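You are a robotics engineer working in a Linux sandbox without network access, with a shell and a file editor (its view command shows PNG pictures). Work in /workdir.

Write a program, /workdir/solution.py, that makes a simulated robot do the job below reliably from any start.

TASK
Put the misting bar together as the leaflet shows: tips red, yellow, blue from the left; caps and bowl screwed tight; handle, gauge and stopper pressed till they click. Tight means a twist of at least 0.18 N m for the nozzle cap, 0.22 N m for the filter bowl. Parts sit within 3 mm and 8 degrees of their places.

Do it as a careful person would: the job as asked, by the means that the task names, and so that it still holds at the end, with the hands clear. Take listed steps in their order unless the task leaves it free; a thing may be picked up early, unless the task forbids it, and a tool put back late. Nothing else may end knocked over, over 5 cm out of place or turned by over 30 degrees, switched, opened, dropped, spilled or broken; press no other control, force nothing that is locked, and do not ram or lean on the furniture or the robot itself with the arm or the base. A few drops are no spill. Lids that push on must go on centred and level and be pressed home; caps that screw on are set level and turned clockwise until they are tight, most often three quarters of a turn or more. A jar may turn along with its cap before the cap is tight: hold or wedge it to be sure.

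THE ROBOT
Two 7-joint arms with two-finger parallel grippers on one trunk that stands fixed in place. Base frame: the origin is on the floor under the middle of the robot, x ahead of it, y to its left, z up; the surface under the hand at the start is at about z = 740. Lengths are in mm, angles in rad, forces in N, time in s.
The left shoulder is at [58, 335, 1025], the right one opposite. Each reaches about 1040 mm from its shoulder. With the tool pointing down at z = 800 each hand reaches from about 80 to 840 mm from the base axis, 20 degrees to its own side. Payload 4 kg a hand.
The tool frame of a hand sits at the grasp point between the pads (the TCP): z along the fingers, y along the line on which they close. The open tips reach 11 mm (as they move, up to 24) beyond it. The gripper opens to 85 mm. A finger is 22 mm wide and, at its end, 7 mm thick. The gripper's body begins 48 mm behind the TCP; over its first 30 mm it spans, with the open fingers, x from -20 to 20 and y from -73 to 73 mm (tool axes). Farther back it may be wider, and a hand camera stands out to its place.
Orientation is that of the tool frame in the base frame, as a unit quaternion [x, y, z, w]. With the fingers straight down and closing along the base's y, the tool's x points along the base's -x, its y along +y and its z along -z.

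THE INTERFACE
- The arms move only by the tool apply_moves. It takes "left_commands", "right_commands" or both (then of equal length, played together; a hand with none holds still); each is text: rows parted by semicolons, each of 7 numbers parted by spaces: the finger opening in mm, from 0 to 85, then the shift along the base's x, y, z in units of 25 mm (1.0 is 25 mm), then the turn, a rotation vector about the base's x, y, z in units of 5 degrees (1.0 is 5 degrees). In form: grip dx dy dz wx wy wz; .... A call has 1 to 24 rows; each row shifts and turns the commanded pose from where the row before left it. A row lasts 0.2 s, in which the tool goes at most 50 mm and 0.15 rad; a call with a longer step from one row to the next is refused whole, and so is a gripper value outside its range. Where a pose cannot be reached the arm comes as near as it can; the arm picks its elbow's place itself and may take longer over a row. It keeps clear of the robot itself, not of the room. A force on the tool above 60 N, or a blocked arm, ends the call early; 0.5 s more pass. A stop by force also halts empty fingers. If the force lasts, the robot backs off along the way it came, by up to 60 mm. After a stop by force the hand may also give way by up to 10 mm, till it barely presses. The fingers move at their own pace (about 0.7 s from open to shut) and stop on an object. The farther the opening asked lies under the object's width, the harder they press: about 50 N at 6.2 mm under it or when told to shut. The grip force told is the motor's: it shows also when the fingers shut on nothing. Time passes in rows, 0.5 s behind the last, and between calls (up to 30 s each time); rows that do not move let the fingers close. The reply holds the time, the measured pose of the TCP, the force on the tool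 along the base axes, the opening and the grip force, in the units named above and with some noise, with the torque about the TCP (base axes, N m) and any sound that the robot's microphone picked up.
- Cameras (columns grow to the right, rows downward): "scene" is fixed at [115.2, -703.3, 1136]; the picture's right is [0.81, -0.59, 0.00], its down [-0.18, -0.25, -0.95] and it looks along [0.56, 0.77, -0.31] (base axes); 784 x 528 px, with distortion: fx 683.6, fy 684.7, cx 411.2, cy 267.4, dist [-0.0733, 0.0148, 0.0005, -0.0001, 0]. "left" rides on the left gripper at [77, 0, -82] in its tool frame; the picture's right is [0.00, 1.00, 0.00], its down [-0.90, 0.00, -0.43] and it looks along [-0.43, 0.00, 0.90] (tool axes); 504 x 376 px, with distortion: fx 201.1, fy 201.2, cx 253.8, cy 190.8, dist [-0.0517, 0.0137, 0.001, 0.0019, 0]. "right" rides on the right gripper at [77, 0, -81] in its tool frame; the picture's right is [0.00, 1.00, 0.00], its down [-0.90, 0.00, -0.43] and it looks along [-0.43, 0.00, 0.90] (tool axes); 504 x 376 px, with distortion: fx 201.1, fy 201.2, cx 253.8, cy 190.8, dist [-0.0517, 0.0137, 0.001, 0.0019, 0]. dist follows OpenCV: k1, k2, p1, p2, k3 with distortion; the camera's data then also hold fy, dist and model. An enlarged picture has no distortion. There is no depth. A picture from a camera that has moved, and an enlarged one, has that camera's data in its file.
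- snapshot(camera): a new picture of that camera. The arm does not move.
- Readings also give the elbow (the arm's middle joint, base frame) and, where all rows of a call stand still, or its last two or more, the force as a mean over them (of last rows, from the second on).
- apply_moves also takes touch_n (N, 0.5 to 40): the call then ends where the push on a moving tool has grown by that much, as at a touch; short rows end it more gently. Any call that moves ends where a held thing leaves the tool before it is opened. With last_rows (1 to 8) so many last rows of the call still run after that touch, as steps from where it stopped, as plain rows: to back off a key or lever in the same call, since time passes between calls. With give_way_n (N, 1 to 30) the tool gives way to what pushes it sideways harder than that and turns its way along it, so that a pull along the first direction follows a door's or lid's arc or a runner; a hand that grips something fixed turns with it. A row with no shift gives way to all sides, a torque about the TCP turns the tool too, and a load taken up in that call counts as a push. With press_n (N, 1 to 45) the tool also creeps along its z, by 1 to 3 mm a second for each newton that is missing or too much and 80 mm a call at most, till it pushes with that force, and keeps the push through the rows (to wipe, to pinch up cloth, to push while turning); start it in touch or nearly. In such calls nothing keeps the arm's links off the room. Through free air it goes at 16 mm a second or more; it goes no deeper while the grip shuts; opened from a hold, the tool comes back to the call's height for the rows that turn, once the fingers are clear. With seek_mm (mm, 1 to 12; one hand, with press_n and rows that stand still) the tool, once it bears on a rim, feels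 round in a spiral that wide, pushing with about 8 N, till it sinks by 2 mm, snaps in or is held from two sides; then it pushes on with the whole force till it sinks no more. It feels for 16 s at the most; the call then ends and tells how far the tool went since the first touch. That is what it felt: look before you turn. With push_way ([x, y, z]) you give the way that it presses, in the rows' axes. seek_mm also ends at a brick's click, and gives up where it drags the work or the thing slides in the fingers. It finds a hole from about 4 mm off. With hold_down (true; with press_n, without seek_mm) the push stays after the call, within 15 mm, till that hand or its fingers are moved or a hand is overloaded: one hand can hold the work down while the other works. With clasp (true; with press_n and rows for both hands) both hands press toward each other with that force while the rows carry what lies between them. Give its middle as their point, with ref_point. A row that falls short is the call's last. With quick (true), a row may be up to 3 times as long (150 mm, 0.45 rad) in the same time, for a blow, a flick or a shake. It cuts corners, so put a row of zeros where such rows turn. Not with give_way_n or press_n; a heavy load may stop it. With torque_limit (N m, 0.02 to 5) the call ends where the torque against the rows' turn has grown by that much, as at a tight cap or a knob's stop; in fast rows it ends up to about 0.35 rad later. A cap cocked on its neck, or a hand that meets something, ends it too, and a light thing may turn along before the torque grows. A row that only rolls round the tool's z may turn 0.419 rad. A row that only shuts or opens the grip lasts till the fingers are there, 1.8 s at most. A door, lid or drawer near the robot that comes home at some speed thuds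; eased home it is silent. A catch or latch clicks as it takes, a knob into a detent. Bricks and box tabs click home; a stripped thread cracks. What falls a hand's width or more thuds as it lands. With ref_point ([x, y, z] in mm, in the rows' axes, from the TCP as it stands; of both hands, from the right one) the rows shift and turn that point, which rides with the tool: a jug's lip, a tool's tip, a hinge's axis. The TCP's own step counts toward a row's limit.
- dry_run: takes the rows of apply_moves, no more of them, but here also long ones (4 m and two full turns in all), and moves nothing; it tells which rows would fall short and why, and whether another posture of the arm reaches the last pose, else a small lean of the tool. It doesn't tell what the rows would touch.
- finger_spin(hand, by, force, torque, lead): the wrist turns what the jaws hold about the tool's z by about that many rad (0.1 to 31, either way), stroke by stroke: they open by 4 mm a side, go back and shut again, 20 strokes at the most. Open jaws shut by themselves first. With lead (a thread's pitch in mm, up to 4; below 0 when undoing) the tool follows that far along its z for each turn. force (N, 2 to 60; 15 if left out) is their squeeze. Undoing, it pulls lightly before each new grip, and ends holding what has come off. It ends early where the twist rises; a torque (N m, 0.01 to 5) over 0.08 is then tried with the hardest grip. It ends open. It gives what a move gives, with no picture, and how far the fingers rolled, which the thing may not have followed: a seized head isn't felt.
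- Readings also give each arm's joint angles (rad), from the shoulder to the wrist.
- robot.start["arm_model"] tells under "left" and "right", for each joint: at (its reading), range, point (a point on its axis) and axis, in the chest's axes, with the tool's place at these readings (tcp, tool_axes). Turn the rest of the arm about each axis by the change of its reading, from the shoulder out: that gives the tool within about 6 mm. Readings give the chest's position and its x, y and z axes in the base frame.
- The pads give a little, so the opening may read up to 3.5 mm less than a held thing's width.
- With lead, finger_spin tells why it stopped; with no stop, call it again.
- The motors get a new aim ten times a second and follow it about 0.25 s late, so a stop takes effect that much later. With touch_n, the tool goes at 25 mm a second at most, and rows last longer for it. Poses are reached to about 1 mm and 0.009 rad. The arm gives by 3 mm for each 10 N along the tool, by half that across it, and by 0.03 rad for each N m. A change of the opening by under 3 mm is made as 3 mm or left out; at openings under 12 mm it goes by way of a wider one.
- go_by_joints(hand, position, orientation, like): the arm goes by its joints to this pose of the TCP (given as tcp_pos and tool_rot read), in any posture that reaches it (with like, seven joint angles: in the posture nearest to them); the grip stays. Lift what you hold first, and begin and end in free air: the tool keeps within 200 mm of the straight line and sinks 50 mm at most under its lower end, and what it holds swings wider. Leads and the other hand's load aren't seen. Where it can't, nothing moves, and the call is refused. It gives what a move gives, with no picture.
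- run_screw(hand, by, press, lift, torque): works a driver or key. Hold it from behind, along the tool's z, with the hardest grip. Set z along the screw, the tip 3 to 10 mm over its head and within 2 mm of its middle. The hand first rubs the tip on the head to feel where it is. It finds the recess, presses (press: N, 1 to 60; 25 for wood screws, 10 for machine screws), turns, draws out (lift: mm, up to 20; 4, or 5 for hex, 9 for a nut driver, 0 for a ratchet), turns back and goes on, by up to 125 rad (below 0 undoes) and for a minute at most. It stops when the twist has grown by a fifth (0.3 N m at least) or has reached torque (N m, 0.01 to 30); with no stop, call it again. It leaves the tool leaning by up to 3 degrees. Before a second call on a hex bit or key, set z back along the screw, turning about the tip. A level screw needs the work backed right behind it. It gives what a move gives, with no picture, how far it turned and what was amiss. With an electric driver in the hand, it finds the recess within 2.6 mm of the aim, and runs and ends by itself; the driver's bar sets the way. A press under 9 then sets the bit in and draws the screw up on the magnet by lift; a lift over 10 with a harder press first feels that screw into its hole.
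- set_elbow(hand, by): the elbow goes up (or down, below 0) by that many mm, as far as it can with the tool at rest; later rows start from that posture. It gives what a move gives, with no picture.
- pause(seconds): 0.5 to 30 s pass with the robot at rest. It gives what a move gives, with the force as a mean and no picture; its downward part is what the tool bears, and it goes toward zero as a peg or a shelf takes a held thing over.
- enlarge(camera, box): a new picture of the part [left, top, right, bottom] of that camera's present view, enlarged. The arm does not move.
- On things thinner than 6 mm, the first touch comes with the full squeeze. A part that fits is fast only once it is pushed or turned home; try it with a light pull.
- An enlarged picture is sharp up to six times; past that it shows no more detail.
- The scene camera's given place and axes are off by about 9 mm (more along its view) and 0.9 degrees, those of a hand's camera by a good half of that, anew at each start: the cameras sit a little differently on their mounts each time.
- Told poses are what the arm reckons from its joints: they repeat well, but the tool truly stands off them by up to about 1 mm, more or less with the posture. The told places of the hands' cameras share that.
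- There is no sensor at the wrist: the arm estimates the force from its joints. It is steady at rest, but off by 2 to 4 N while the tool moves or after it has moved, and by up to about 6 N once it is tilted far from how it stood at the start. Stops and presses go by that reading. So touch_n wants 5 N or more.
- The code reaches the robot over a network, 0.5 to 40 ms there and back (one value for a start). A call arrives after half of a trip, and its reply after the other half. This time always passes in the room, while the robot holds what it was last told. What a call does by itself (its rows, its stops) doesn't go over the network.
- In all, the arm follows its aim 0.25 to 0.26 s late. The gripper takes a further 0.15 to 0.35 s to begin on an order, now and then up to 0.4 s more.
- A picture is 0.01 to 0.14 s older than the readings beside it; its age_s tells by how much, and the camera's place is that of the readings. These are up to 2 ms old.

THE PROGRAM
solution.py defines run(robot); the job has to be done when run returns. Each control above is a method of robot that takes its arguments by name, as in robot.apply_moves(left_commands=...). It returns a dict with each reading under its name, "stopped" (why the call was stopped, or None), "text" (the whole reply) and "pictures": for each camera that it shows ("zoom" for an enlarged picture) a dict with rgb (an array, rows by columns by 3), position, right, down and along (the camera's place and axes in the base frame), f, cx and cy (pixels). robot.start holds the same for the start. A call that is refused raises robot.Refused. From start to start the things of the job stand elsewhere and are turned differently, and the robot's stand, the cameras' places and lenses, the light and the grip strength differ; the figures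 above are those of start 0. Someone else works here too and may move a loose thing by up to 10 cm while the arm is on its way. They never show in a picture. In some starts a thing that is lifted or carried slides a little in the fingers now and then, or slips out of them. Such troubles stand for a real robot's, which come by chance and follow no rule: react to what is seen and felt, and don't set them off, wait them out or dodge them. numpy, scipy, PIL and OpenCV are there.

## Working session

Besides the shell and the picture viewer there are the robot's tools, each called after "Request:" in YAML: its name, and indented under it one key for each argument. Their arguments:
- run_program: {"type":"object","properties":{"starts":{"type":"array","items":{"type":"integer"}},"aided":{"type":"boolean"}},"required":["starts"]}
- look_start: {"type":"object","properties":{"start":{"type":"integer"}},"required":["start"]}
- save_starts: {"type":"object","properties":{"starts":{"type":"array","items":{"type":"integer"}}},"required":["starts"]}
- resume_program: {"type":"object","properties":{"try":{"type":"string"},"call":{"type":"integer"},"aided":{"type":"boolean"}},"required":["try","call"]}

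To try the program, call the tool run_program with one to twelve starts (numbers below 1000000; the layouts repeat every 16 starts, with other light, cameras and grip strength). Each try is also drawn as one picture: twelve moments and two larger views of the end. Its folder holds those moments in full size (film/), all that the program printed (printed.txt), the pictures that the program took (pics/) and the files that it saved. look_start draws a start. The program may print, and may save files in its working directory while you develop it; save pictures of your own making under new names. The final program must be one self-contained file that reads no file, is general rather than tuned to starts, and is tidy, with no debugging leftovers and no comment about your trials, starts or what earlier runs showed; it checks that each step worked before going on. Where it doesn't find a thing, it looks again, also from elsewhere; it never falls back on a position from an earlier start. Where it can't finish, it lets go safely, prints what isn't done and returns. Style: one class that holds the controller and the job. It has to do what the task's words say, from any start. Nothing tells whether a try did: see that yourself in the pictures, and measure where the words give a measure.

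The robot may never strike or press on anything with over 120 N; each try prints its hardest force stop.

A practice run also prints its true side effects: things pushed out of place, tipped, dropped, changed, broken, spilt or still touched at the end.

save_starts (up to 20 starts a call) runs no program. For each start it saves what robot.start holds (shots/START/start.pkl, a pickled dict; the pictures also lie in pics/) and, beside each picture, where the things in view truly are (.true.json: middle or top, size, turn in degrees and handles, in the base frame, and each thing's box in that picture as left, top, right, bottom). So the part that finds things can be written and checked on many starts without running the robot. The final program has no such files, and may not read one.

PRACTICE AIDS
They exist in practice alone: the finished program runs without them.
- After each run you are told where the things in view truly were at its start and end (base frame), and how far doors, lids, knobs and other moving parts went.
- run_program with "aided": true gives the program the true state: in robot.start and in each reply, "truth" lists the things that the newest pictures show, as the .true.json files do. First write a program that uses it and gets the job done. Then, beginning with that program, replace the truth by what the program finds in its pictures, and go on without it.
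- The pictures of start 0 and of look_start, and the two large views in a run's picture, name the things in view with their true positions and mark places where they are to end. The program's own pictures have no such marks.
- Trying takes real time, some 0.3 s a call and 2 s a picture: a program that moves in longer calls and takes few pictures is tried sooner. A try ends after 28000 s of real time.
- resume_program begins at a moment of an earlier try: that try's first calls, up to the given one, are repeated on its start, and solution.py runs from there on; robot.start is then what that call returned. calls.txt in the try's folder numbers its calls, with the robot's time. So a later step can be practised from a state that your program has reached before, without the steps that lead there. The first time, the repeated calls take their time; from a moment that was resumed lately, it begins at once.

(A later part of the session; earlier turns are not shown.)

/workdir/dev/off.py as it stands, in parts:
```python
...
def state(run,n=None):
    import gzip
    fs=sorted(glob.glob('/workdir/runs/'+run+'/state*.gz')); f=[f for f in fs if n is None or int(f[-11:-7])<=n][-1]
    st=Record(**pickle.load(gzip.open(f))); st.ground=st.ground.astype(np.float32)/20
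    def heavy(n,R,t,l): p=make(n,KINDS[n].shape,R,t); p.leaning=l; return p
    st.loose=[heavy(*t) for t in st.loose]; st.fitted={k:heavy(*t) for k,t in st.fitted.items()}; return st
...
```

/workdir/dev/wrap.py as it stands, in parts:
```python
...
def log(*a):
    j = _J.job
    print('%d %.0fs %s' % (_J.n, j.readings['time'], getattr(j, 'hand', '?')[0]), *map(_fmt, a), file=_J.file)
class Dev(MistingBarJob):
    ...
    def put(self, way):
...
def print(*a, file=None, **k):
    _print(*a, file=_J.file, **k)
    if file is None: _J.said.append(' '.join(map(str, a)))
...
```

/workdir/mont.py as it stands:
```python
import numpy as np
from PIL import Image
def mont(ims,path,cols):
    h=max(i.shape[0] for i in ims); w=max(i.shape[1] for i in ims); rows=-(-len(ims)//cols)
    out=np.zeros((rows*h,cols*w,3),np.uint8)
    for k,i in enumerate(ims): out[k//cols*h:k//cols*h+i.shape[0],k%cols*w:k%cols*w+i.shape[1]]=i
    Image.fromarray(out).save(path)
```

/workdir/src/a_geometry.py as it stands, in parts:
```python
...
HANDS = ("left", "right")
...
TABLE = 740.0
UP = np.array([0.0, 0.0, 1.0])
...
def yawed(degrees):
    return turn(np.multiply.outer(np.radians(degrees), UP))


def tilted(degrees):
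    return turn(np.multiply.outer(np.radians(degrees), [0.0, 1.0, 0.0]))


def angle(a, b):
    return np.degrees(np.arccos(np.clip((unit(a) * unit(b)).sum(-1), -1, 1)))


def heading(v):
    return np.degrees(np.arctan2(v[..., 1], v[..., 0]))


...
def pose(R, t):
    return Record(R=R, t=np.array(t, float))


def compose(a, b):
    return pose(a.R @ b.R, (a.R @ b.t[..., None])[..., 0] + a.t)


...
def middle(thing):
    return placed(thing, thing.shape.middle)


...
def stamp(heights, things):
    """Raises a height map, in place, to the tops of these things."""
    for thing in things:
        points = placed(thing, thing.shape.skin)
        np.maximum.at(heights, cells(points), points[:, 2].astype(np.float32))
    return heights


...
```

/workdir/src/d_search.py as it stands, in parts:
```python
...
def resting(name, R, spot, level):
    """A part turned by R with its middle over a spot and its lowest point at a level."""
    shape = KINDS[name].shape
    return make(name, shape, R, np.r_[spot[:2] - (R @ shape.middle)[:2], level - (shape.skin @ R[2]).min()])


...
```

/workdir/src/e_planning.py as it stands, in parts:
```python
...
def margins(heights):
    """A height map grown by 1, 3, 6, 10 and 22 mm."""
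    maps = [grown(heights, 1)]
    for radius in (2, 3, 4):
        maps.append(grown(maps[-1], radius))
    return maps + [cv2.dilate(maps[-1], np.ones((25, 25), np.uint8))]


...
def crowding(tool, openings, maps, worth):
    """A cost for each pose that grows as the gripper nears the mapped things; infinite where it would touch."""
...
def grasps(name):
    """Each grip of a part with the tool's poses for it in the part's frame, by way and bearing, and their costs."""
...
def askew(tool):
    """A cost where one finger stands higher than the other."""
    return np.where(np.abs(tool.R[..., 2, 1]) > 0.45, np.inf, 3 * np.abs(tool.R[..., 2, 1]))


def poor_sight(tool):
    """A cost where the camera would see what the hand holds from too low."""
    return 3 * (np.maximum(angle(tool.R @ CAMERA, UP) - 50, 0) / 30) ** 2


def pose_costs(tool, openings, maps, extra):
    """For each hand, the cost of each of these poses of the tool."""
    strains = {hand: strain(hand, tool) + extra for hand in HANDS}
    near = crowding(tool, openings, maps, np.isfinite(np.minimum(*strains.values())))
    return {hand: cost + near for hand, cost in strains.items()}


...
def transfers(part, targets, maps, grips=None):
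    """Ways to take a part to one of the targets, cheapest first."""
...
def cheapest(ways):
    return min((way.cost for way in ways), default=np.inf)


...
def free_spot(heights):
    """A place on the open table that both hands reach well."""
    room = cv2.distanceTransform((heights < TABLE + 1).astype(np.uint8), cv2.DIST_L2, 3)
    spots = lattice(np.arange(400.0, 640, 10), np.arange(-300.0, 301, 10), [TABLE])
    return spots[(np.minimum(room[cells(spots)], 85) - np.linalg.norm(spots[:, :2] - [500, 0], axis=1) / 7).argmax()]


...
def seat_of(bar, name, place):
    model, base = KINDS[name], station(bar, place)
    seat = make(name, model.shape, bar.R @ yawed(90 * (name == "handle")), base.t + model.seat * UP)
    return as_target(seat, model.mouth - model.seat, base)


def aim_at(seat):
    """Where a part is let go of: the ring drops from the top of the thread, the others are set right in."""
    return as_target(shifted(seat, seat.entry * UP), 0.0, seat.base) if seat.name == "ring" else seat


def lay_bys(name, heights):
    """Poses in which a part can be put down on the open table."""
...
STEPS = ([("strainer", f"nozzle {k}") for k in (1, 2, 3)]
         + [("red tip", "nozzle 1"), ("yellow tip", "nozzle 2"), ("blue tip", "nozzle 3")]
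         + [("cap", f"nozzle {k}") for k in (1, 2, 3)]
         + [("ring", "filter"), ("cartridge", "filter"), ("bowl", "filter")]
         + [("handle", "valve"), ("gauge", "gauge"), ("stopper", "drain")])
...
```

```bash
cd /workdir && cat show.sh t45.py t47.py; grep -n "STEP cap nozzle 2" runs/031_start8002/log.txt; awk '/STEP cap nozzle 2/,/STEP ring/' runs/031_start8002/log.txt | grep -v " dry " | cut -c1-230 | sed -n '1,42p'
```

```text
#!/bin/bash
# show.sh run from to width
sed -n "/=== STEP $2/,/=== STEP ${3:-zzz}/p" runs/$1/log.txt | grep -v ' dry \|way .* None' | sed 's/ \+/ /g; s/\[ /[/g; s/failed False 2 //; s/confirm <[^>]*>/confirm/; s/load <[^>]*>/load/; s/seated <[^>]*>/seated/' | cut -c1-${4:-150}
# crops of the views that show a point: run:from:to:x,y,z[:mm] ...
exec(open('dev/off.py').read())
ims=[]
for a in sys.argv[1:]:
    run,lo,hi,p,*mm=a.split(':'); p=np.array(eval(p),float); ms=[m for m in pickle.load(open(f'runs/{run}/metas.pkl','rb')) if int(lo)<=m['n']<=int(hi)]; good=[]
    for m in ms:
        d=m['pic']; q=p-d['position']; z=q@d['along']; u=d['cx']+d['f']*(q@d['right'])/z; v=d['cy']+d['f']*(q@d['down'])/z
        if z>0 and 40<u<460 and 40<v<340: good.append((-d['f']/z,m['n'],tuple(np.round(d['position']))))
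    seen=set(); ns=[]
    for _,n,e in sorted(good):
        if e not in seen: seen.add(e); ns.append(n)
    ns=ns[:4]; print(run,ns)
    row=[crop(v,[],p,int(mm[0]) if mm else 100,240) for v in runviews(run,ns)]
    ims+=row+[np.zeros((240,240,3),np.uint8)]*(4-len(row))
mont(ims,'v/a.png',4)
# history of a thing's truth: run name from
import sys,pickle
last=None
for m in pickle.load(open(f'runs/{sys.argv[1]}/metas.pkl','rb')):
    if int(sys.argv[3])<=m['n']<=int((sys.argv[4:] or [9999])[0]):
        T=[(t['centre'],t['tilt']) for t in m['truth'] or [] if sys.argv[2] in t['name']]
        if T and T!=last: print(m['n'],T); last=T
335:936 1152s r === STEP cap nozzle 2 real 2583 cpu 132
936 1152s r === STEP cap nozzle 2 real 2583 cpu 132
937 1152s r way right 0.43 failed False 2 ([ 733.7 -501.5  769.9] sl15@-75 yaw105) ([ 562.8 -223.6  834.2] sl15@-25 yaw155)
940 1156s r confirm <cap [ 734.8 -506.1  752.1] t0 h-0 s0.80 |err[-0.2 -0.1  0.1] t0 y-162> <cap [ 735.  -505.2  752.2] t1 h-1 s0.64 |err[0.  0.8 0.2] t0 y-162>
941 1159s r sink -0.83 [0.7 0.  3.3]
942 1160s r gripped True 32.50 33.6 18.1 [-0.1 -0.2  0.5]
945 1164s r LETFALL ([ 592.3 -227.4  910.1] sl15@-24 yaw155)
946 1165s r   ! apply_moves  ['heard: thud'] ([ 592.2 -227.5  910.1] sl15@-24 yaw155)
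cap for nozzle 2: let fall
948 1166s r seated <yellow tip [ 567.1 -225.6  822. ] t0 h-10 s0.00 |err[-0.9  0.4  0. ] t0 y-144> <yellow tip [ 568.  -225.4  822. ] t0 h-10 s0.81 |err[-0.   0.6  0. ] t0 y-144> 1.00 True
949 1166s r seated <blue tip [ 554.1 -299.9  822. ] t0 h-10 s0.00 |err[-1.9  0.1  0. ] t0 y-70> <blue tip [ 555.2 -299.4  822.3] t1 h-10 s0.85 |err[-0.8  0.6  0.3] t0 y-70> 1.00 True
950 1166s r seated <cap [ 567.1 -225.6  816.4] t0 h-10 s0.00 |err[-12.9 -73.6   6.4] t0 y-85> <cap [ 567.3 -225.   814.5] t1 h-10 s0.29 |err[-12.7 -73.    4.5] t0 y-85> 0.67 True
951 1166s r way right 0.09 failed False 2 ([ 567.1 -267.2  925.5] sl18@90 yaw-90) None
955 1170s r way right 1.45 failed False 2 ([ 567.1 -195.1  929.1] sl18@-90 yaw-90) None
958 1172s r perched <cap [ 566.2 -228.2  820.3] t12 h-9 s0.33 |err[-13.8 -76.2  10.3] t0 y-85> False
959 1172s r way right 1.52 failed False 2 ([ 443.6 -168.5  905.3] sl36@-30 yaw0) None
968 1175s r way right 4.17 failed False 2 ([ 588.4 -237.9  956.3] sl0@0 yaw150) None
977 1183s r found nearby [<cap [ 698.1 -171.   755.9] t90 h2 s0.65 |err[ 1.1  1.  -1.1] t90 y91>]
cap for nozzle 2: the cap isn't in its place
979 1188s r way right 4.78 failed False 2 ([ 694.4 -171.   774.2] sl0@2 yaw-180) ([456.4 -40.  774.4] sl0@90 yaw180)
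982 1193s r confirm <cap [ 698.1 -171.   755.9] t90 h2 s0.65 |err[ 1.1  1.  -1.1] t90 y91> <cap [ 696.1 -171.4  755.9] t90 h4 s0.69 |err[-0.9  0.6 -1.1] t90 y91>
983 1196s r sink 6.87 [-1.9  0.1  0.7]
985 1198s r sink 6.77 [-1.2  0.9  1.8]
985 1198s r gripped False 32.50 41.5 0.4 [2.3 0.3 6.8]
cap for nozzle 2: the fingers didn't get hold of it
989 1202s r way right 0.09 failed False 2 ([ 662.6 -152.   954. ] sl18@-30 yaw150) None
998 1204s r way right 1.45 failed False 2 ([ 622.  -128.6  938.8] sl18@-30 yaw-30) None
1007 1211s r found nearby [<cap [ 697.6 -171.2  756.2] t90 h2 s0.71 |err[ 0.6  0.8 -0.8] t90 y91>]
1008 1211s r way right 4.84 failed False 2 ([ 693.9 -171.2  774.4] sl0@2 yaw-179) ([457.5 -42.5 774.4] sl0@135 yaw-135)
1011 1222s r confirm <cap [ 697.6 -171.2  756.2] t90 h2 s0.71 |err[ 0.6  0.8 -0.8] t90 y91> <cap [ 696.3 -171.7  756.1] t89 h-179 s0.67 |err[-0.7  0.3 -0.9] t90 y91>
1012 1226s r sink 6.51 [-1.4 -0.3  7.6]
1014 1228s r sink 6.71 [-1.3  1.8 -0.3]
1014 1228s r gripped False 32.50 41.3 0.1 [0.7 0.1 6.7]
cap for nozzle 2: the fingers didn't get hold of it
1018 1232s r way right 0.09 failed False 2 ([ 662.7 -152.3  954. ] sl18@-30 yaw150) None
1027 1233s r way right 1.45 failed False 2 ([ 622.1 -128.9  938.8] sl18@-30 yaw-30) None
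1036 1240s r found nearby [<cap [ 698.3 -172.2  756.1] t90 h1 s0.71 |err[0.3 0.8 0.1] t90 y91>]
1037 1240s r way right 5.39 failed False 2 ([ 698.1 -172.2  774.4] sl0@1 yaw-180) ([460.  -40.1 774.4] sl0@180 yaw-90)
1040 1252s r confirm <cap [ 698.3 -172.2  756.1] t90 h1 s0.71 |err[0.3 0.8 0.1] t90 y91> <cap [ 698.4 -172.9  756.2] t92 h-0 s0.69 |err[0.4 0.1 0.2] t90 y91>
1041 1255s r sink 6.96 [-2.3 -0.1  1.2]
1043 1257s r sink 6.66 [-1.3  0.6 -0.3]
1043 1257s r gripped False 32.50 41.5 0.1 [1.3 0.  6.7]
cap for nozzle 2: the fingers didn't get hold of it
```

```bash
cd /workdir && awk '/STEP cap nozzle 2/,/STEP ring/' runs/031_start8002/log.txt | grep "gripped\|confirm\|STEP" | sed 's/confirm <[^>]*>/confirm/' | cut -c1-130 | sed -n '10,64p'; python3 t45.py 031_start8002:977:1012:697,-172,757:110 031_start8013:1:1:1,1,1 2>/dev/null
```

```text
1069 1281s r confirm <cap [ 699.2 -173.   756. ] t91 h-3 s0.70 |err[ 0.2 -0.   0. ] t90 y89>
1072 1286s r gripped False 32.50 41.5 1.7 [1.2 0.3 6.4]
1106 1339s l confirm <cap [964.3 433.5 757.1] t20 h60 s0.15 |err[426.3 485.5   1.1] t90 y57>
1130 1356s l confirm <cap [761.1 477.2 759.4] t44 h88 s0.13 |err[223.1 529.2   3.4] t90 y57>
1155 1380s r confirm <cap [ 699.8 -172.1  756.1] t90 h-177 s0.71 |err[0.8 0.9 0.1] t90 y89>
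1158 1385s r gripped False 32.50 41.3 0.1 [ 1.8 -0.9  6.6]
1185 1414s r confirm <cap [ 699.4 -172.9  756. ] t91 h-2 s0.69 |err[0.4 0.1 0. ] t90 y89>
1188 1420s r gripped False 32.50 41.5 0.7 [2.  1.2 6.9]
1214 1444s r confirm <cap [ 698.9 -172.7  756. ] t91 h-2 s0.67 |err[-0.1  0.3 -0. ] t90 y88>
1217 1450s r gripped False 32.50 41.3 0.6 [2.2 0.9 6.9]
1243 1475s r confirm <cap [ 699.3 -173.   756.2] t90 h-2 s0.72 |err[ 0.3 -0.   0.2] t90 y88>
1246 1480s r gripped False 32.50 41.5 0.1 [ 1.4 -0.2 13.5]
1272 1504s r confirm <cap [ 699.3 -173.1  756.2] t90 h-154 s0.73 |err[ 0.3 -0.1  0.2] t90 y88>
1275 1509s r gripped False 32.50 41.3 0.1 [ 1.1  0.5 13.5]
1301 1535s r confirm <cap [ 698.7 -172.4  756. ] t90 h-2 s0.65 |err[-0.3  0.6 -0. ] t90 y88>
1304 1540s r gripped False 32.50 41.3 0.6 [ 2.2 -0.3  7. ]
1330 1563s r confirm <cap [ 699.8 -171.9  756.1] t90 h-177 s0.69 |err[0.8 1.1 0.1] t90 y89>
1333 1568s r gripped False 32.50 41.3 0.1 [1.2 0.3 6.9]
1360 1596s r confirm <cap [ 700.2 -172.2  756.1] t90 h-175 s0.71 |err[1.2 0.8 0.1] t90 y89>
1363 1601s r gripped False 32.50 41.3 0.1 [ 0.  -0.8  6.8]
1390 1632s r confirm <cap [ 699.5 -172.9  756.2] t90 h-2 s0.74 |err[0.5 0.1 0.2] t90 y89>
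1393 1637s r gripped False 32.50 41.5 0.0 [ 1.   0.9 13.7]
1420 1664s r confirm <cap [ 699.  -172.7  756. ] t90 h-3 s0.65 |err[-0.   0.3  0. ] t90 y89>
1423 1669s r gripped False 32.50 41.5 0.2 [0.4 0.1 6.4]
1449 1695s r confirm <cap [ 699.3 -173.   756.1] t90 h-2 s0.65 |err[0.3 0.  0.1] t90 y89>
1452 1700s r gripped False 32.50 41.5 0.2 [ 0.9 -0.5  6.1]
1478 1724s r confirm <cap [ 700.2 -171.8  756. ] t90 h178 s0.70 |err[1.2 1.2 0. ] t90 y89>
1481 1729s r gripped False 32.50 41.3 0.2 [ 2.6 -0.4  5.9]
1484 1733s r === STEP cap nozzle 3 real 3906 cpu 275
1509 1760s r confirm <cap [ 699.1 -172.7  756. ] t91 h-2 s0.67 |err[0.1 0.3 0. ] t90 y89>
1512 1765s r gripped False 32.50 41.5 0.6 [ 2.6 -0.2  6. ]
1539 1790s r confirm <cap [ 699.  -172.6  756. ] t90 h-3 s0.66 |err[0.  0.4 0. ] t90 y89>
1542 1795s r gripped False 32.50 42.5 0.6 [0.5 0.1 5.9]
1568 1818s r confirm <cap [ 700.4 -172.8  756.1] t90 h136 s0.59 |err[1.4 0.2 0.1] t90 y89>
1571 1824s r gripped False 32.50 42.5 0.1 [0.3 0.6 5.1]
1597 1847s r confirm <cap [ 699.5 -172.8  756. ] t91 h-3 s0.67 |err[0.5 0.2 0. ] t90 y89>
1600 1852s r gripped False 32.50 41.3 0.2 [ 0.6 -0.8  5.3]
1626 1876s r confirm <cap [ 699.2 -172.9  756. ] t91 h-2 s0.68 |err[0.2 0.1 0. ] t90 y89>
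1629 1881s r gripped False 32.50 41.5 1.3 [1.2 0.1 4.6]
1655 1902s r confirm <cap [ 699.8 -171.9  756. ] t90 h-175 s0.77 |err[0.8 1.1 0. ] t90 y89>
1657 1906s r gripped True 32.50 33.6 17.9 [ 1.  -0.   0.4]
1669 1919s r confirm <cap [458.8 -39.6 756.1] t90 h0 s0.68 |err[-0.2  0.4  0.1] t90 y90>
1671 1923s r gripped True 32.50 33.6 18.5 [-0.1 -0.7 -1. ]
1708 1952s r confirm <cap [ 594.5 -328.5  763.1] t11 h2 s0.51 |err[ 0.5  0.5 -0.9] t14 y-28>
1710 1956s r gripped True 32.50 33.6 18.4 [-0.4 -0.1  0.2]
1768 2063s r === STEP ring filter real 4721 cpu 322
031_start8002 [982, 1011, 996, 1006]
031_start8013 []
```

View /workdir/v/a.png

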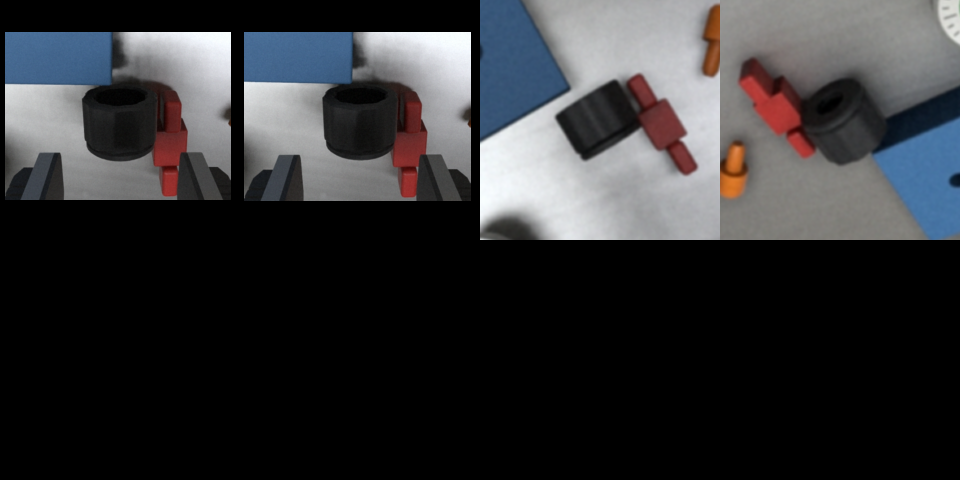

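```bash
cd /workdir && ./show.sh 031_start8006 "cap nozzle 2" zzz 170 | sed -n '5,24p'; echo; ./show.sh 031_start8011 "cap nozzle 1" zzz 170 | sed -n '5,44p'
```

```text
636 696s r gripped True 32.50 33.6 18.7 [-0.2 0.1 0.3]
639 699s r LETFALL ([637.2 -110.4 910.3] sl0@34 yaw157)
cap for nozzle 2: let fall
642 701s r seated <yellow tip [633.1 -117.8 822.8] t7 h7 s0.38 |err[0.1 0.2 0.8] t0 y-113> 1.00 True
651 712s r perched <yellow tip [636.6 -110.6 824.9] t1 h9 s0.41 |err[3.6 7.4 2.9] t0 y-113> False
670 722s r found nearby [<yellow tip [620.5 302.8 748.4] t102 h-106 s0.64 |err[-12.5 420.8 -73.6] t0 y-113>]
cap for nozzle 2: the yellow tip isn't in its place
671 729s r === STEP yellow tip nozzle 2 real 1680 cpu 92
672 729s r seated <strainer [632.4 -117.7 801.7] t7 h7 s0.21 |err[-0.6 0.3 -0.3] t0 y88> 0.57 True
680 739s r REFUSED go_by_joints it found no way there; nothing moved
681 739s r REFUSED go_by_joints it found no way there; nothing moved
682 739s r REFUSED go_by_joints it found no way there; nothing moved
688 771s r perched <strainer [636.4 -112.3 803.9] t4 h8 s0.42 |err[3.4 5.7 1.9] t0 y88> False
707 782s r found nearby []
yellow tip for nozzle 2: the strainer isn't in its place
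708 789s r === STEP strainer nozzle 2 real 1796 cpu 99
709 789s r seated <blue tip [641.3 -192.2 822.1] t1 h7 s0.88 |err[0.3 -0.2 0.1] t0 y-129> 0.86 True
709 789s r SURVEY
765 807s l surroundings [<white tray [823.2 -217.7 751.5] t0 h12 s0.87>
 <blue tray [712.2 187.3 758. ] t0 h12 s0.91>

750 838s r gripped True 32.50 33.3 26.1 [0.3 0.4 1. ]
753 841s r LETFALL ([572.2 111.3 910.1] sl30@90 yaw-90)
cap for nozzle 1: let fall
756 843s r seated <red tip [571.4 124.8 824.8] t3 h0 s0.45 |err[-222.6 28.8 76.8] t102 y130> 1.00 True
764 848s r perched <red tip [571.2 123.3 819.2] t12 h1 s0.29 |err[-218.8 12.3 71.2] t102 y-91> False
782 856s r found nearby [<red tip [789.6 109.7 748.1] t102 h-176 s0.84 |err[-0.4 -1.3 0.1] t102 y-91> <cap [760.8 51.3 752.2] t0 h1 s0.64 |err[-0.2 -1.7 0.2] t0 y-8>]
cap for nozzle 1: the red tip isn't in its place
783 860s r === STEP red tip nozzle 1 real 1966 cpu 130
784 860s r seated <strainer [569.8 124.6 800.9] t8 h2 s0.63 |err[-2.2 -0.4 -1.1] t0 y-145> 0.85 False
792 865s r perched <strainer [570.8 124.5 801.8] t1 h-0 s0.80 |err[-1.2 -0.5 -0.2] t0 y-145> True
793 865s r seated <yellow tip [572. 49.1 822. ] t1 h-0 s0.81 |err[-1. -0.9 0. ] t0 y29> 1.00 True
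796 872s l ROUGH
799 877s l confirm <red tip [789.4 111. 748.1] t102 h-176 s0.84 |err[-0.6 0. 0.1] t102 y-91>
800 880s l sink -0.46 [-0.3 0.4 -1.5]
801 881s l gripped True None 17.5 41.8 [-0.1 0. -0.5]
805 889s l sink 26.70 [-1.1 -0.6 0.1]
807 891s l sink 26.50 [-1.4 -1.2 0.5]
829 906s l found nearby [<red tip [443. -29.6 748.3] t102 h-177 s0.86 |err[-0. 0.4 0.3] t102 y-90>]
830 906s l ROUGH
834 921s l confirm <red tip [443.1 -29.4 748.3] t103 h-176 s0.88 |err[0.1 0.6 0.3] t102 y-90>
835 924s l sink -0.26 [-1.7 1.1 1.3]
836 925s l gripped True None 17.2 41.6 [0.5 -0.4 -0.4]
840 931s l sink 25.00 [-1.8 0.1 0.4]
842 933s l sink 25.00 [-0.6 1. -0.8]
864 946s l found nearby [<red tip [438.4 -29.7 748.2] t102 h-177 s0.86 |err[-0.6 0.3 0.2] t102 y-90>]
865 946s l ROUGH
868 956s l confirm <red tip [438.5 -29.9 748.2] t102 h-177 s0.85 |err[-0.5 0.1 0.2] t102 y-90>
869 959s l sink -0.26 [0.3 0.9 1.3]
870 960s l gripped True None 17.2 42.2 [0.1 0.4 0.2]
874 966s l sink 27.80 [-2.6 1.4 -0.1]
876 968s l sink 27.80 [-0.6 0.1 -0.4]
898 984s l found nearby [<red tip [442.1 -29.3 748.2] t102 h-178 s0.86 |err[0.1 0.7 0.2] t102 y-91>]
899 984s l ROUGH
902 999s l confirm <red tip [442.1 -29.9 748.3] t102 h-178 s0.81 |err[0.1 0.1 0.3] t102 y-91>
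903 1002s l sink -0.78 [-2.3 3.1 -0.2]
904 1004s l gripped True None 24.4 41.8 [1.5 -0.2 0. ]
908 1009s l sink 24.40 [-0.7 -0.2 -1.2]
910 1012s l sink 24.60 [-0.6 -0.2 -0.9]
932 1025s l found nearby [<red tip [438.5 -28.8 748.3] t102 h-178 s0.86 |err[-0.5 0.2 0.3] t102 y-91>]
933 1025s l ROUGH
```

```bash
cd /workdir && ./show.sh 031_start8011 "cartridge" zzz 170 | grep "LETFALL\|nearby\|SURVEY" | head -5; python3 t47.py 031_start8011 cartridge 1900 | head -5;  ./show.sh 031_start8013 "bowl" zzz 170 | sed -n '5,50p'
```

```text
1881 1956s l LETFALL ([552. 312.9 935.8] sl0@-53 yaw75)
1912 1975s l found nearby []
1913 1980s l SURVEY
2000 2035s l found nearby []
2001 2040s l SURVEY
1900 [([515.0, 280.0, 761.0], 74)]
2830 [([516.0, 280.0, 761.0], 73)]
1971 1920s l gripped True 46.60 47.2 20.8 [0.4 0.7 -0.6]
1974 1925s l LETFALL ([642.7 351.8 967.6] sl75@-83 yaw97)
bowl for filter: let fall
1977 1927s l seated <cartridge [616.7 329.4 837.8] t2 h8 s0.55 |err[-0.3 0.4 0.8] t0 y-29> 0.82 True
1978 1927s l seated <bowl [617.1 329.4 843.1] t2 h7 s0.20 |err[-60.9 29.4 62.1] t83 y75> 0.49 True
1988 1940s l perched <bowl [615.3 322.9 841.5] t14 h8 s0.29 |err[-62.7 22.9 60.5] t83 y75> False
2008 1954s l found nearby [<bowl [618.4 317.9 776.1] t91 h-17 s0.56 |err[-59.6 17.9 -4.9] t83 y75>]
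bowl for filter: the bowl isn't in its place
2010 1964s l ROUGH
2014 1978s l confirm <bowl [624.5 324.5 776.1] t90 h-16 s0.10 |err[-53.5 24.5 -4.9] t83 y75>
bowl for filter: it isn't where it was
2016 1980s l seated <bowl [617.7 328.8 844.2] t3 h7 s0.16 |err[-60.3 28.8 63.2] t83 y75> 0.95 True
2025 1990s l perched <bowl [614.2 316.1 843. ] t15 h6 s0.32 |err[-63.8 16.1 62. ] t83 y75> False
2045 2003s l found nearby [<bowl [617.9 318.8 776.5] t90 h167 s0.61 |err[-60.1 18.8 -4.5] t83 y75>]
bowl for filter: the bowl isn't in its place
2047 2014s l ROUGH
2051 2028s l confirm <bowl [624.5 321.9 776.4] t90 h169 s0.09 |err[-53.5 21.9 -4.6] t83 y75>
bowl for filter: it isn't where it was
2053 2030s l seated <bowl [617.9 328.8 844.2] t3 h7 s0.17 |err[-60.1 28.8 63.2] t83 y75> 0.95 True
2062 2040s l perched <bowl [615. 322.9 841.2] t14 h8 s0.29 |err[-63. 22.9 60.2] t83 y75> False
2082 2054s l found nearby [<bowl [618.2 318.4 776.5] t90 h-12 s0.58 |err[-59.8 18.4 -4.5] t83 y75>]
bowl for filter: the bowl isn't in its place
2084 2064s l ROUGH
2087 2070s l confirm <bowl [619.1 319.2 776.6] t91 h-17 s0.46 |err[-58.9 19.2 -4.4] t83 y75>
2088 2074s l sink 0.29 [1.5 -1. 1.3]
2089 2076s l gripped True None 52.8 34.4 [1.2 2.1 1.4]
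2094 2078s l ! apply_moves stopped in row 5 (left hand): the arm was blocked (hand on something outside); the command [] ([623.8 322.2 788.9] sl31@138 yaw134)
2095 2080s l sink 48.90 [-1.8 -2.3 -0.7]
2097 2082s l sink 48.90 [-3.4 -3.1 -0.7]
2101 2086s l seated <bowl [617.7 329.5 843.8] t2 h7 s0.12 |err[-59.3 30.5 61.8] t83 y77> 0.94 True
2110 2098s l perched <bowl [615.9 322.3 841.2] t14 h9 s0.29 |err[-61.1 23.3 59.2] t83 y77> False
2130 2111s l found nearby [<bowl [618.9 316. 776.4] t93 h-15 s0.59 |err[-58.1 17. -5.6] t83 y77>]
bowl for filter: the bowl isn't in its place
2132 2120s l ROUGH
2135 2127s l confirm <bowl [618.5 316.3 776.3] t92 h-14 s0.45 |err[-58.5 17.3 -5.7] t83 y77>
2136 2130s l sink 0.05 [1. -1. 1.7]
2137 2132s l gripped True None 56.0 34.0 [2.5 1.8 1.8]
2142 2135s l ! apply_moves stopped in row 5 (left hand): the arm was blocked (hand on something outside); the command [] ([625.7 318.9 785.5] sl32@137 yaw131)
2143 2136s l sink 45.60 [2.3 0.1 0.9]
2145 2138s l sink 45.70 [0.4 -1.2 0.1]
2149 2142s l seated <bowl [617.7 329.2 844.2] t1 h7 s0.12 |err[-59.3 33.2 63.2] t83 y81> 0.95 True
2158 2154s l perched <bowl [615.3 321.9 844.3] t15 h8 s0.28 |err[-61.7 25.9 63.3] t83 y81> False
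2178 2167s l found nearby [<bowl [616.9 308.4 776.6] t92 h-10 s0.58 |err[-60.1 12.4 -4.4] t83 y81>]
bowl for filter: the bowl isn't in its place
2180 2177s l ROUGH
2183 2184s l confirm <bowl [617.1 308.7 776.5] t92 h-9 s0.48 |err[-59.9 12.7 -4.5] t83 y81>
```

```bash
cd /workdir && python3 t45.py 031_start8013:1990:2008:650,310,776:200 031_start8011:1890:1912:515,280,761:130 031_start8006:652:670:620,302,748:130 && cat > t53.py <<'E'
exec(open('dev/off.py').read())
st=state('031_start8011',790); name='red tip'; seat=seat_of(st.bar,name,'nozzle 1')
H=stamp(st.ground.copy(),[p for p in st.loose if p.name!=name]+list(st.fitted.values())); maps=margins(H)
print(free_spot(maps[0]))
for s in lay_bys(name,maps[0]): print(round(angle(s.R[:,2],UP)),round(heading(s.R[:,2])),cheapest(transfers(s,[seat],maps)))
p=resting(name,yawed(3)@tilted(102),np.array([443,-29.6]),TABLE); print(middle(p))
print([cheapest(transfers(p,[s],maps)) for s in lay_bys(name,maps[0])])
print([(q.name,middle(q).round()) for q in st.loose])
E
python3 t53.py
```

```text
031_start8013 [2007, 1997]
031_start8011 [1893, 1911, 1901]
031_start8006 [670]
[440. -30. 740.]
0 0 0.5855777745764937
102 180 inf
102 135 inf
102 -135 inf
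102 90 inf
102 -90 inf
[443.   -29.6  748.42]
[inf, np.float64(4.077502413598759), np.float64(3.915965586174216), np.float64(3.933998827673014), np.float64(3.77868061153829), np.float64(3.7982710693373307)]
[('stopper', array([769., 381., 747.])), ('gauge', array([458., 128., 761.])), ('handle', array([476., 284., 749.])), ('bowl', array([520., 507., 764.])), ('cartridge', array([397., 324., 769.])), ('cap', array([ 474., -172.,  752.])), ('cap', array([486.,  64., 752.])), ('green tip', array([658., -60., 770.])), ('ring', array([684., 400., 776.])), ('red tip', array([790., 110., 748.])), ('cap', array([761.,  51., 752.]))]
```

View /workdir/v/a.png

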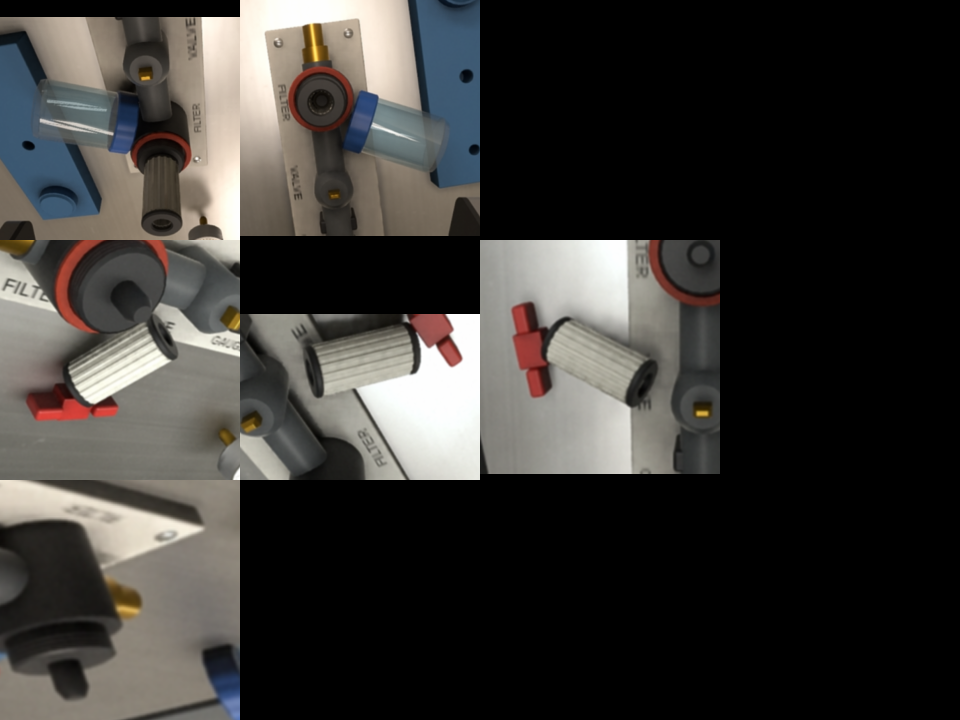

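```bash
cd /workdir && cat > t53.py <<'E'
exec(open('dev/off.py').read())
st=state('031_start8011',790); name='red tip'; seat=seat_of(st.bar,name,'nozzle 1'); print(seat.t)
H=stamp(st.ground.copy(),[p for p in st.loose if p.name!=name]+list(st.fitted.values())); maps=margins(H)
for spot in ([443,-30],[500,-30],[480,200],[760,100]):
  print(spot,[round(cheapest(transfers(resting(name,yawed(y)@tilted(102),np.array(spot),TABLE),[seat],maps)),1) for y in range(0,360,30)])
p=resting(name,yawed(180)@tilted(102),np.array([443,-29.6]),TABLE)
for grip,holds,costs in grasps(name):
    take=compose(p,holds); put=compose(seat,holds)
    T=pose_costs(take,[grip.near],maps,costs+askew(take)); P=pose_costs(put,[grip.loose,grip.width],maps,askew(put)+poor_sight(put))
    for k in range(len(costs)):
        a=[T[h][k].min() for h in HANDS]; b=[P[h][k].min() for h in HANDS]
        if np.isfinite(min(a)): print(grip.width,round(angle(holds.R[k,0][:,2],-UP)),np.round(a,1),np.round(b,1),np.isfinite(crowding(pose(put.R[k],put.t[k]),[grip.loose,grip.width],maps,np.ones(24,bool))).sum(),holds.t[k,0].round(1))
E
python3 t53.py | head -70
```

```text
[571.46 124.93 810.  ]
[443, -30] [inf, inf, inf, inf, inf, inf, inf, inf, inf, inf, inf, inf]
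[500, -30] [inf, inf, inf, inf, inf, inf, inf, inf, inf, inf, inf, inf]
[480, 200] [inf, inf, inf, inf, inf, inf, inf, inf, inf, inf, inf, inf]
[760, 100] [inf, inf, inf, inf, inf, inf, inf, inf, inf, inf, inf, inf]
13.1 90 [1.3 1.3] [inf inf] 1 [21.7  0.  21.8]
13.1 90 [2.6 2.6] [inf inf] 1 [20.9  0.  21.8]
13.1 90 [2.1 2.1] [inf inf] 1 [21.7  0.  24.4]
13.1 90 [1.3 1.3] [inf inf] 0 [21.7  0.  21.8]
13.1 90 [2.6 2.6] [inf inf] 0 [20.9  0.  21.8]
13.1 90 [2.1 2.1] [inf inf] 0 [21.7  0.  24.4]
13.1 105 [1.8 1.8] [inf inf] 0 [23.3  0.  18.4]
13.1 105 [1.8 1.8] [inf inf] 0 [22.5  0.  18.6]
13.1 105 [1.5 1.5] [inf inf] 0 [21.7  0.  18.8]
13.1 105 [2.5 2.5] [inf inf] 0 [23.3  0.  18.4]
13.1 105 [2.5 2.5] [inf inf] 0 [22.5  0.  18.6]
13.1 105 [2.2 2.2] [inf inf] 0 [21.7  0.  18.8]
13.1 120 [2.3 2.3] [inf inf] 0 [23.3  0.  12.3]
13.1 120 [2.1 2.1] [inf inf] 0 [22.6  0.  12.7]
13.1 120 [1.6 1.6] [inf inf] 0 [21.9  0.  13.1]
17.7 45 [5.8 inf] [inf inf] 0 [18.3 -0.  21.1]
17.7 45 [5.8 inf] [inf inf] 0 [17.8 -0.  20.6]
17.7 45 [6.8 inf] [inf inf] 0 [16.6 -0.  19.4]
17.7 45 [ 6. inf] [inf inf] 0 [20.4 -0.  19. ]
17.7 45 [ 6. inf] [inf inf] 0 [19.9 -0.  18.4]
17.7 45 [5.6 inf] [inf inf] 0 [18.7 -0.  17.3]
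17.7 45 [5.4 7.2] [inf inf] 0 [22.2 -0.  17.2]
17.7 45 [5.4 7.5] [inf inf] 0 [21.6 -0.  16.7]
17.7 45 [ 5.8 10.7] [inf inf] 0 [20.5 -0.  15.5]
17.7 60 [5.8 5.9] [inf inf] 0 [19.4  0.  19. ]
17.7 60 [3.2 3.3] [inf inf] 0 [21.2  0.  15.9]
17.7 60 [3.2 3.3] [inf inf] 0 [20.5  0.  15.5]
17.7 60 [4.7 4.7] [inf inf] 0 [19.1  0.  14.7]
17.7 60 [3.4 3.4] [inf inf] 0 [22.7  0.  13.3]
17.7 60 [3.4 3.4] [inf inf] 0 [22.   0.  12.9]
17.7 60 [3.1 3.1] [inf inf] 0 [20.6  0.  12.1]
17.7 60 [3.5 3.6] [inf inf] 0 [23.9  0.  11.2]
17.7 60 [3.5 3.6] [inf inf] 0 [23.2  0.  10.8]
17.7 60 [3.2 3.3] [inf inf] 0 [21.8  0.  10. ]
17.7 60 [4.3 5. ] [inf inf] 0 [19.4  0.  19. ]
17.7 60 [3.2 3.8] [inf inf] 0 [21.2 -0.  15.9]
17.7 60 [3.2 3.8] [inf inf] 0 [20.5 -0.  15.5]
17.7 60 [3.2 3.8] [inf inf] 0 [19.1 -0.  14.7]
17.7 60 [3.4 3.9] [inf inf] 0 [22.7 -0.  13.3]
17.7 60 [3.4 3.9] [inf inf] 0 [22.  -0.  12.9]
17.7 60 [3.1 3.6] [inf inf] 0 [20.6 -0.  12.1]
17.7 60 [3.5 3.7] [inf inf] 0 [23.9 -0.  11.2]
17.7 60 [3.5 4. ] [inf inf] 0 [23.2 -0.  10.8]
17.7 60 [3.2 3.7] [inf inf] 0 [21.8 -0.  10. ]
17.7 75 [2. 2.] [inf inf] 0 [20.9  0.  13.3]
17.7 75 [2. 2.] [inf inf] 0 [20.1  0.  13.1]
17.7 75 [3. 3.] [inf inf] 0 [19.3  0.  12.9]
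17.7 75 [3.5 3.5] [inf inf] 0 [20.   0.  16.7]
17.7 75 [2.2 2.2] [inf inf] 0 [21.8  0.  10. ]
17.7 75 [2.2 2.2] [inf inf] 0 [21.   0.   9.8]
17.7 75 [1.9 1.9] [inf inf] 0 [20.2  0.   9.5]
17.7 75 [2.4 2.4] [inf inf] 0 [22.5  0.   7.1]
17.7 75 [2.4 2.4] [inf inf] 0 [21.8  0.   6.9]
17.7 75 [2.1 2.1] [inf inf] 0 [21.   0.   6.6]
17.7 75 [2.9 2.9] [inf inf] 0 [23.2  0.   4.6]
17.7 75 [2.9 2.9] [inf inf] 0 [22.4  0.   4.4]
17.7 75 [2.6 2.6] [inf inf] 0 [21.7  0.   4.2]
17.7 75 [2. 2.] [inf inf] 0 [20.9  0.  13.3]
17.7 75 [2. 2.] [inf inf] 0 [20.1  0.  13.1]
17.7 75 [3. 3.] [inf inf] 0 [19.3  0.  12.9]
17.7 75 [2.2 2.2] [inf inf] 0 [21.8 -0.  10. ]
17.7 75 [2.2 2.2] [inf inf] 0 [21.  -0.   9.8]
17.7 75 [1.9 1.9] [inf inf] 0 [20.2 -0.   9.5]
17.7 75 [3.5 3.5] [inf inf] 0 [20.   0.  16.7]
17.7 75 [2.4 2.4] [inf inf] 0 [22.5 -0.   7.1]Exception ignored on flushing sys.stdout:
BrokenPipeError: [Errno 32] Broken pipe
```

```bash
cd /workdir && cat > t54.py <<'E'
# for every layout and step: can the part, lying on the open table, get to its seat?
exec(open('dev/off.py').read())
runs=[r.split('/')[1] for r in sorted(glob.glob('runs/029_*')+glob.glob('runs/031_*'))][int(sys.argv[1])::2]
for run in runs:
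    seen=set(); out=[]
    for l in open(f'runs/{run}/log.txt'):
        if '=== STEP' in l:
            step=[s for s in STEPS if 'STEP %s %s '%s in l][0]
            if step in seen or step[0] in('ring',) or sys.argv[2:] and sys.argv[2] not in step[0]: continue
            seen.add(step); st=state(run,int(l.split()[0])); name=step[0]; seat=seat_of(st.bar,*step)
            mine=[p for p in st.loose if p.name==name][:1]
            maps=margins(stamp(st.ground.copy(),[p for p in st.loose if not any(p is m for m in mine)]+list(st.fitted.values())))
            stops=lay_bys(name,maps[0]); ly=[s for s in stops if s.R[2,2]<.9]; up=[s for s in stops if s.R[2,2]>.9]
            aims=aim_at(seat); aims=aims if isinstance(aims,list) else [aims]
            a=min(cheapest(transfers(s,aims,maps)) for s in ly[:3])
            b=a if np.isfinite(a) else min(cheapest(transfers(s,up,maps)) for s in ly)
            out.append('%s%s'%(name[:2],'%.0f'%a if np.isfinite(a) else 'UP' if np.isfinite(b) else '!!'))
    print(run[-4:],' '.join(out),flush=True)
E
(timeout 570 python3 t54.py 0 & timeout 570 python3 t54.py 1; wait)
```

```text
6400 st4 st4 st3 re8 ye7 bl7 ca2 ca3 ca2 ha7 ga1 st4
6403 st4 st4 st3 re7 ye7 bl6 ca2 ca3 ca2 ca1 bo2 haUP ga1 st4
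6408 st4 st3 st3 re9 ye7 ca2 ca3 ha7 ga1 st4
6405 st4 st4 st3 re7 ye6 bl6 ca2 ca3 ca2 ca1 bo2 haUP ga1 st4
6412 st3 st3 st3 re7 ye6 bl7 ca2 ca2 ha7 ga1 st4
6414 st4 st4 st3 re7 ye7 bl6 ca2 ca3 ca2 ca1 bo2 haUP ga1 st4
8001 st3 st3 st3 re7 ye6 bl6 ca2 ca2 ca1 bo2 haUP ga1 st4
8002 st3 st3 st3 re9 ye8 bl6 ca2 ca2 ca2 ca1 bo2 haUP ga1 st4
8004 st3 st3 st3 re10 ye9 bl7 ca2 ca3 ca2 ca2 bo2 haUP ga1 st4
8006 st4 st3 st3 re7 ye7 bl7 ca2 ca2 ca2 ca1 bo2 haUP ga1 st4
8007 st4 st3 st3 re7 ye6 bl6 ca2 ca2 ha8 ga1 st4
8009 st3 st3 st3 re6 ye6 bl6 ca2 ca2 ca2 ca1 bo2 haUP ga1 st4
8010 st3 st3 st3 re7 ye7 bl7 ca2 ca2 ca2 ca1 bo2 haUP ga1 st4
8011 st4 st4 st3 re10 ye8 bl7 ca2 ca2 ca2 ca2 ha7 ga1 st4
8013 st3 st3 st3 re7 ye7 bl6 ca2 ca2 ca2 ca1 bo2 haUP ga1 st4
8015 st4 st4 st3 re6 ye6 bl6 ca3 ca2 ca1 bo2 haUP ga1 st4
```

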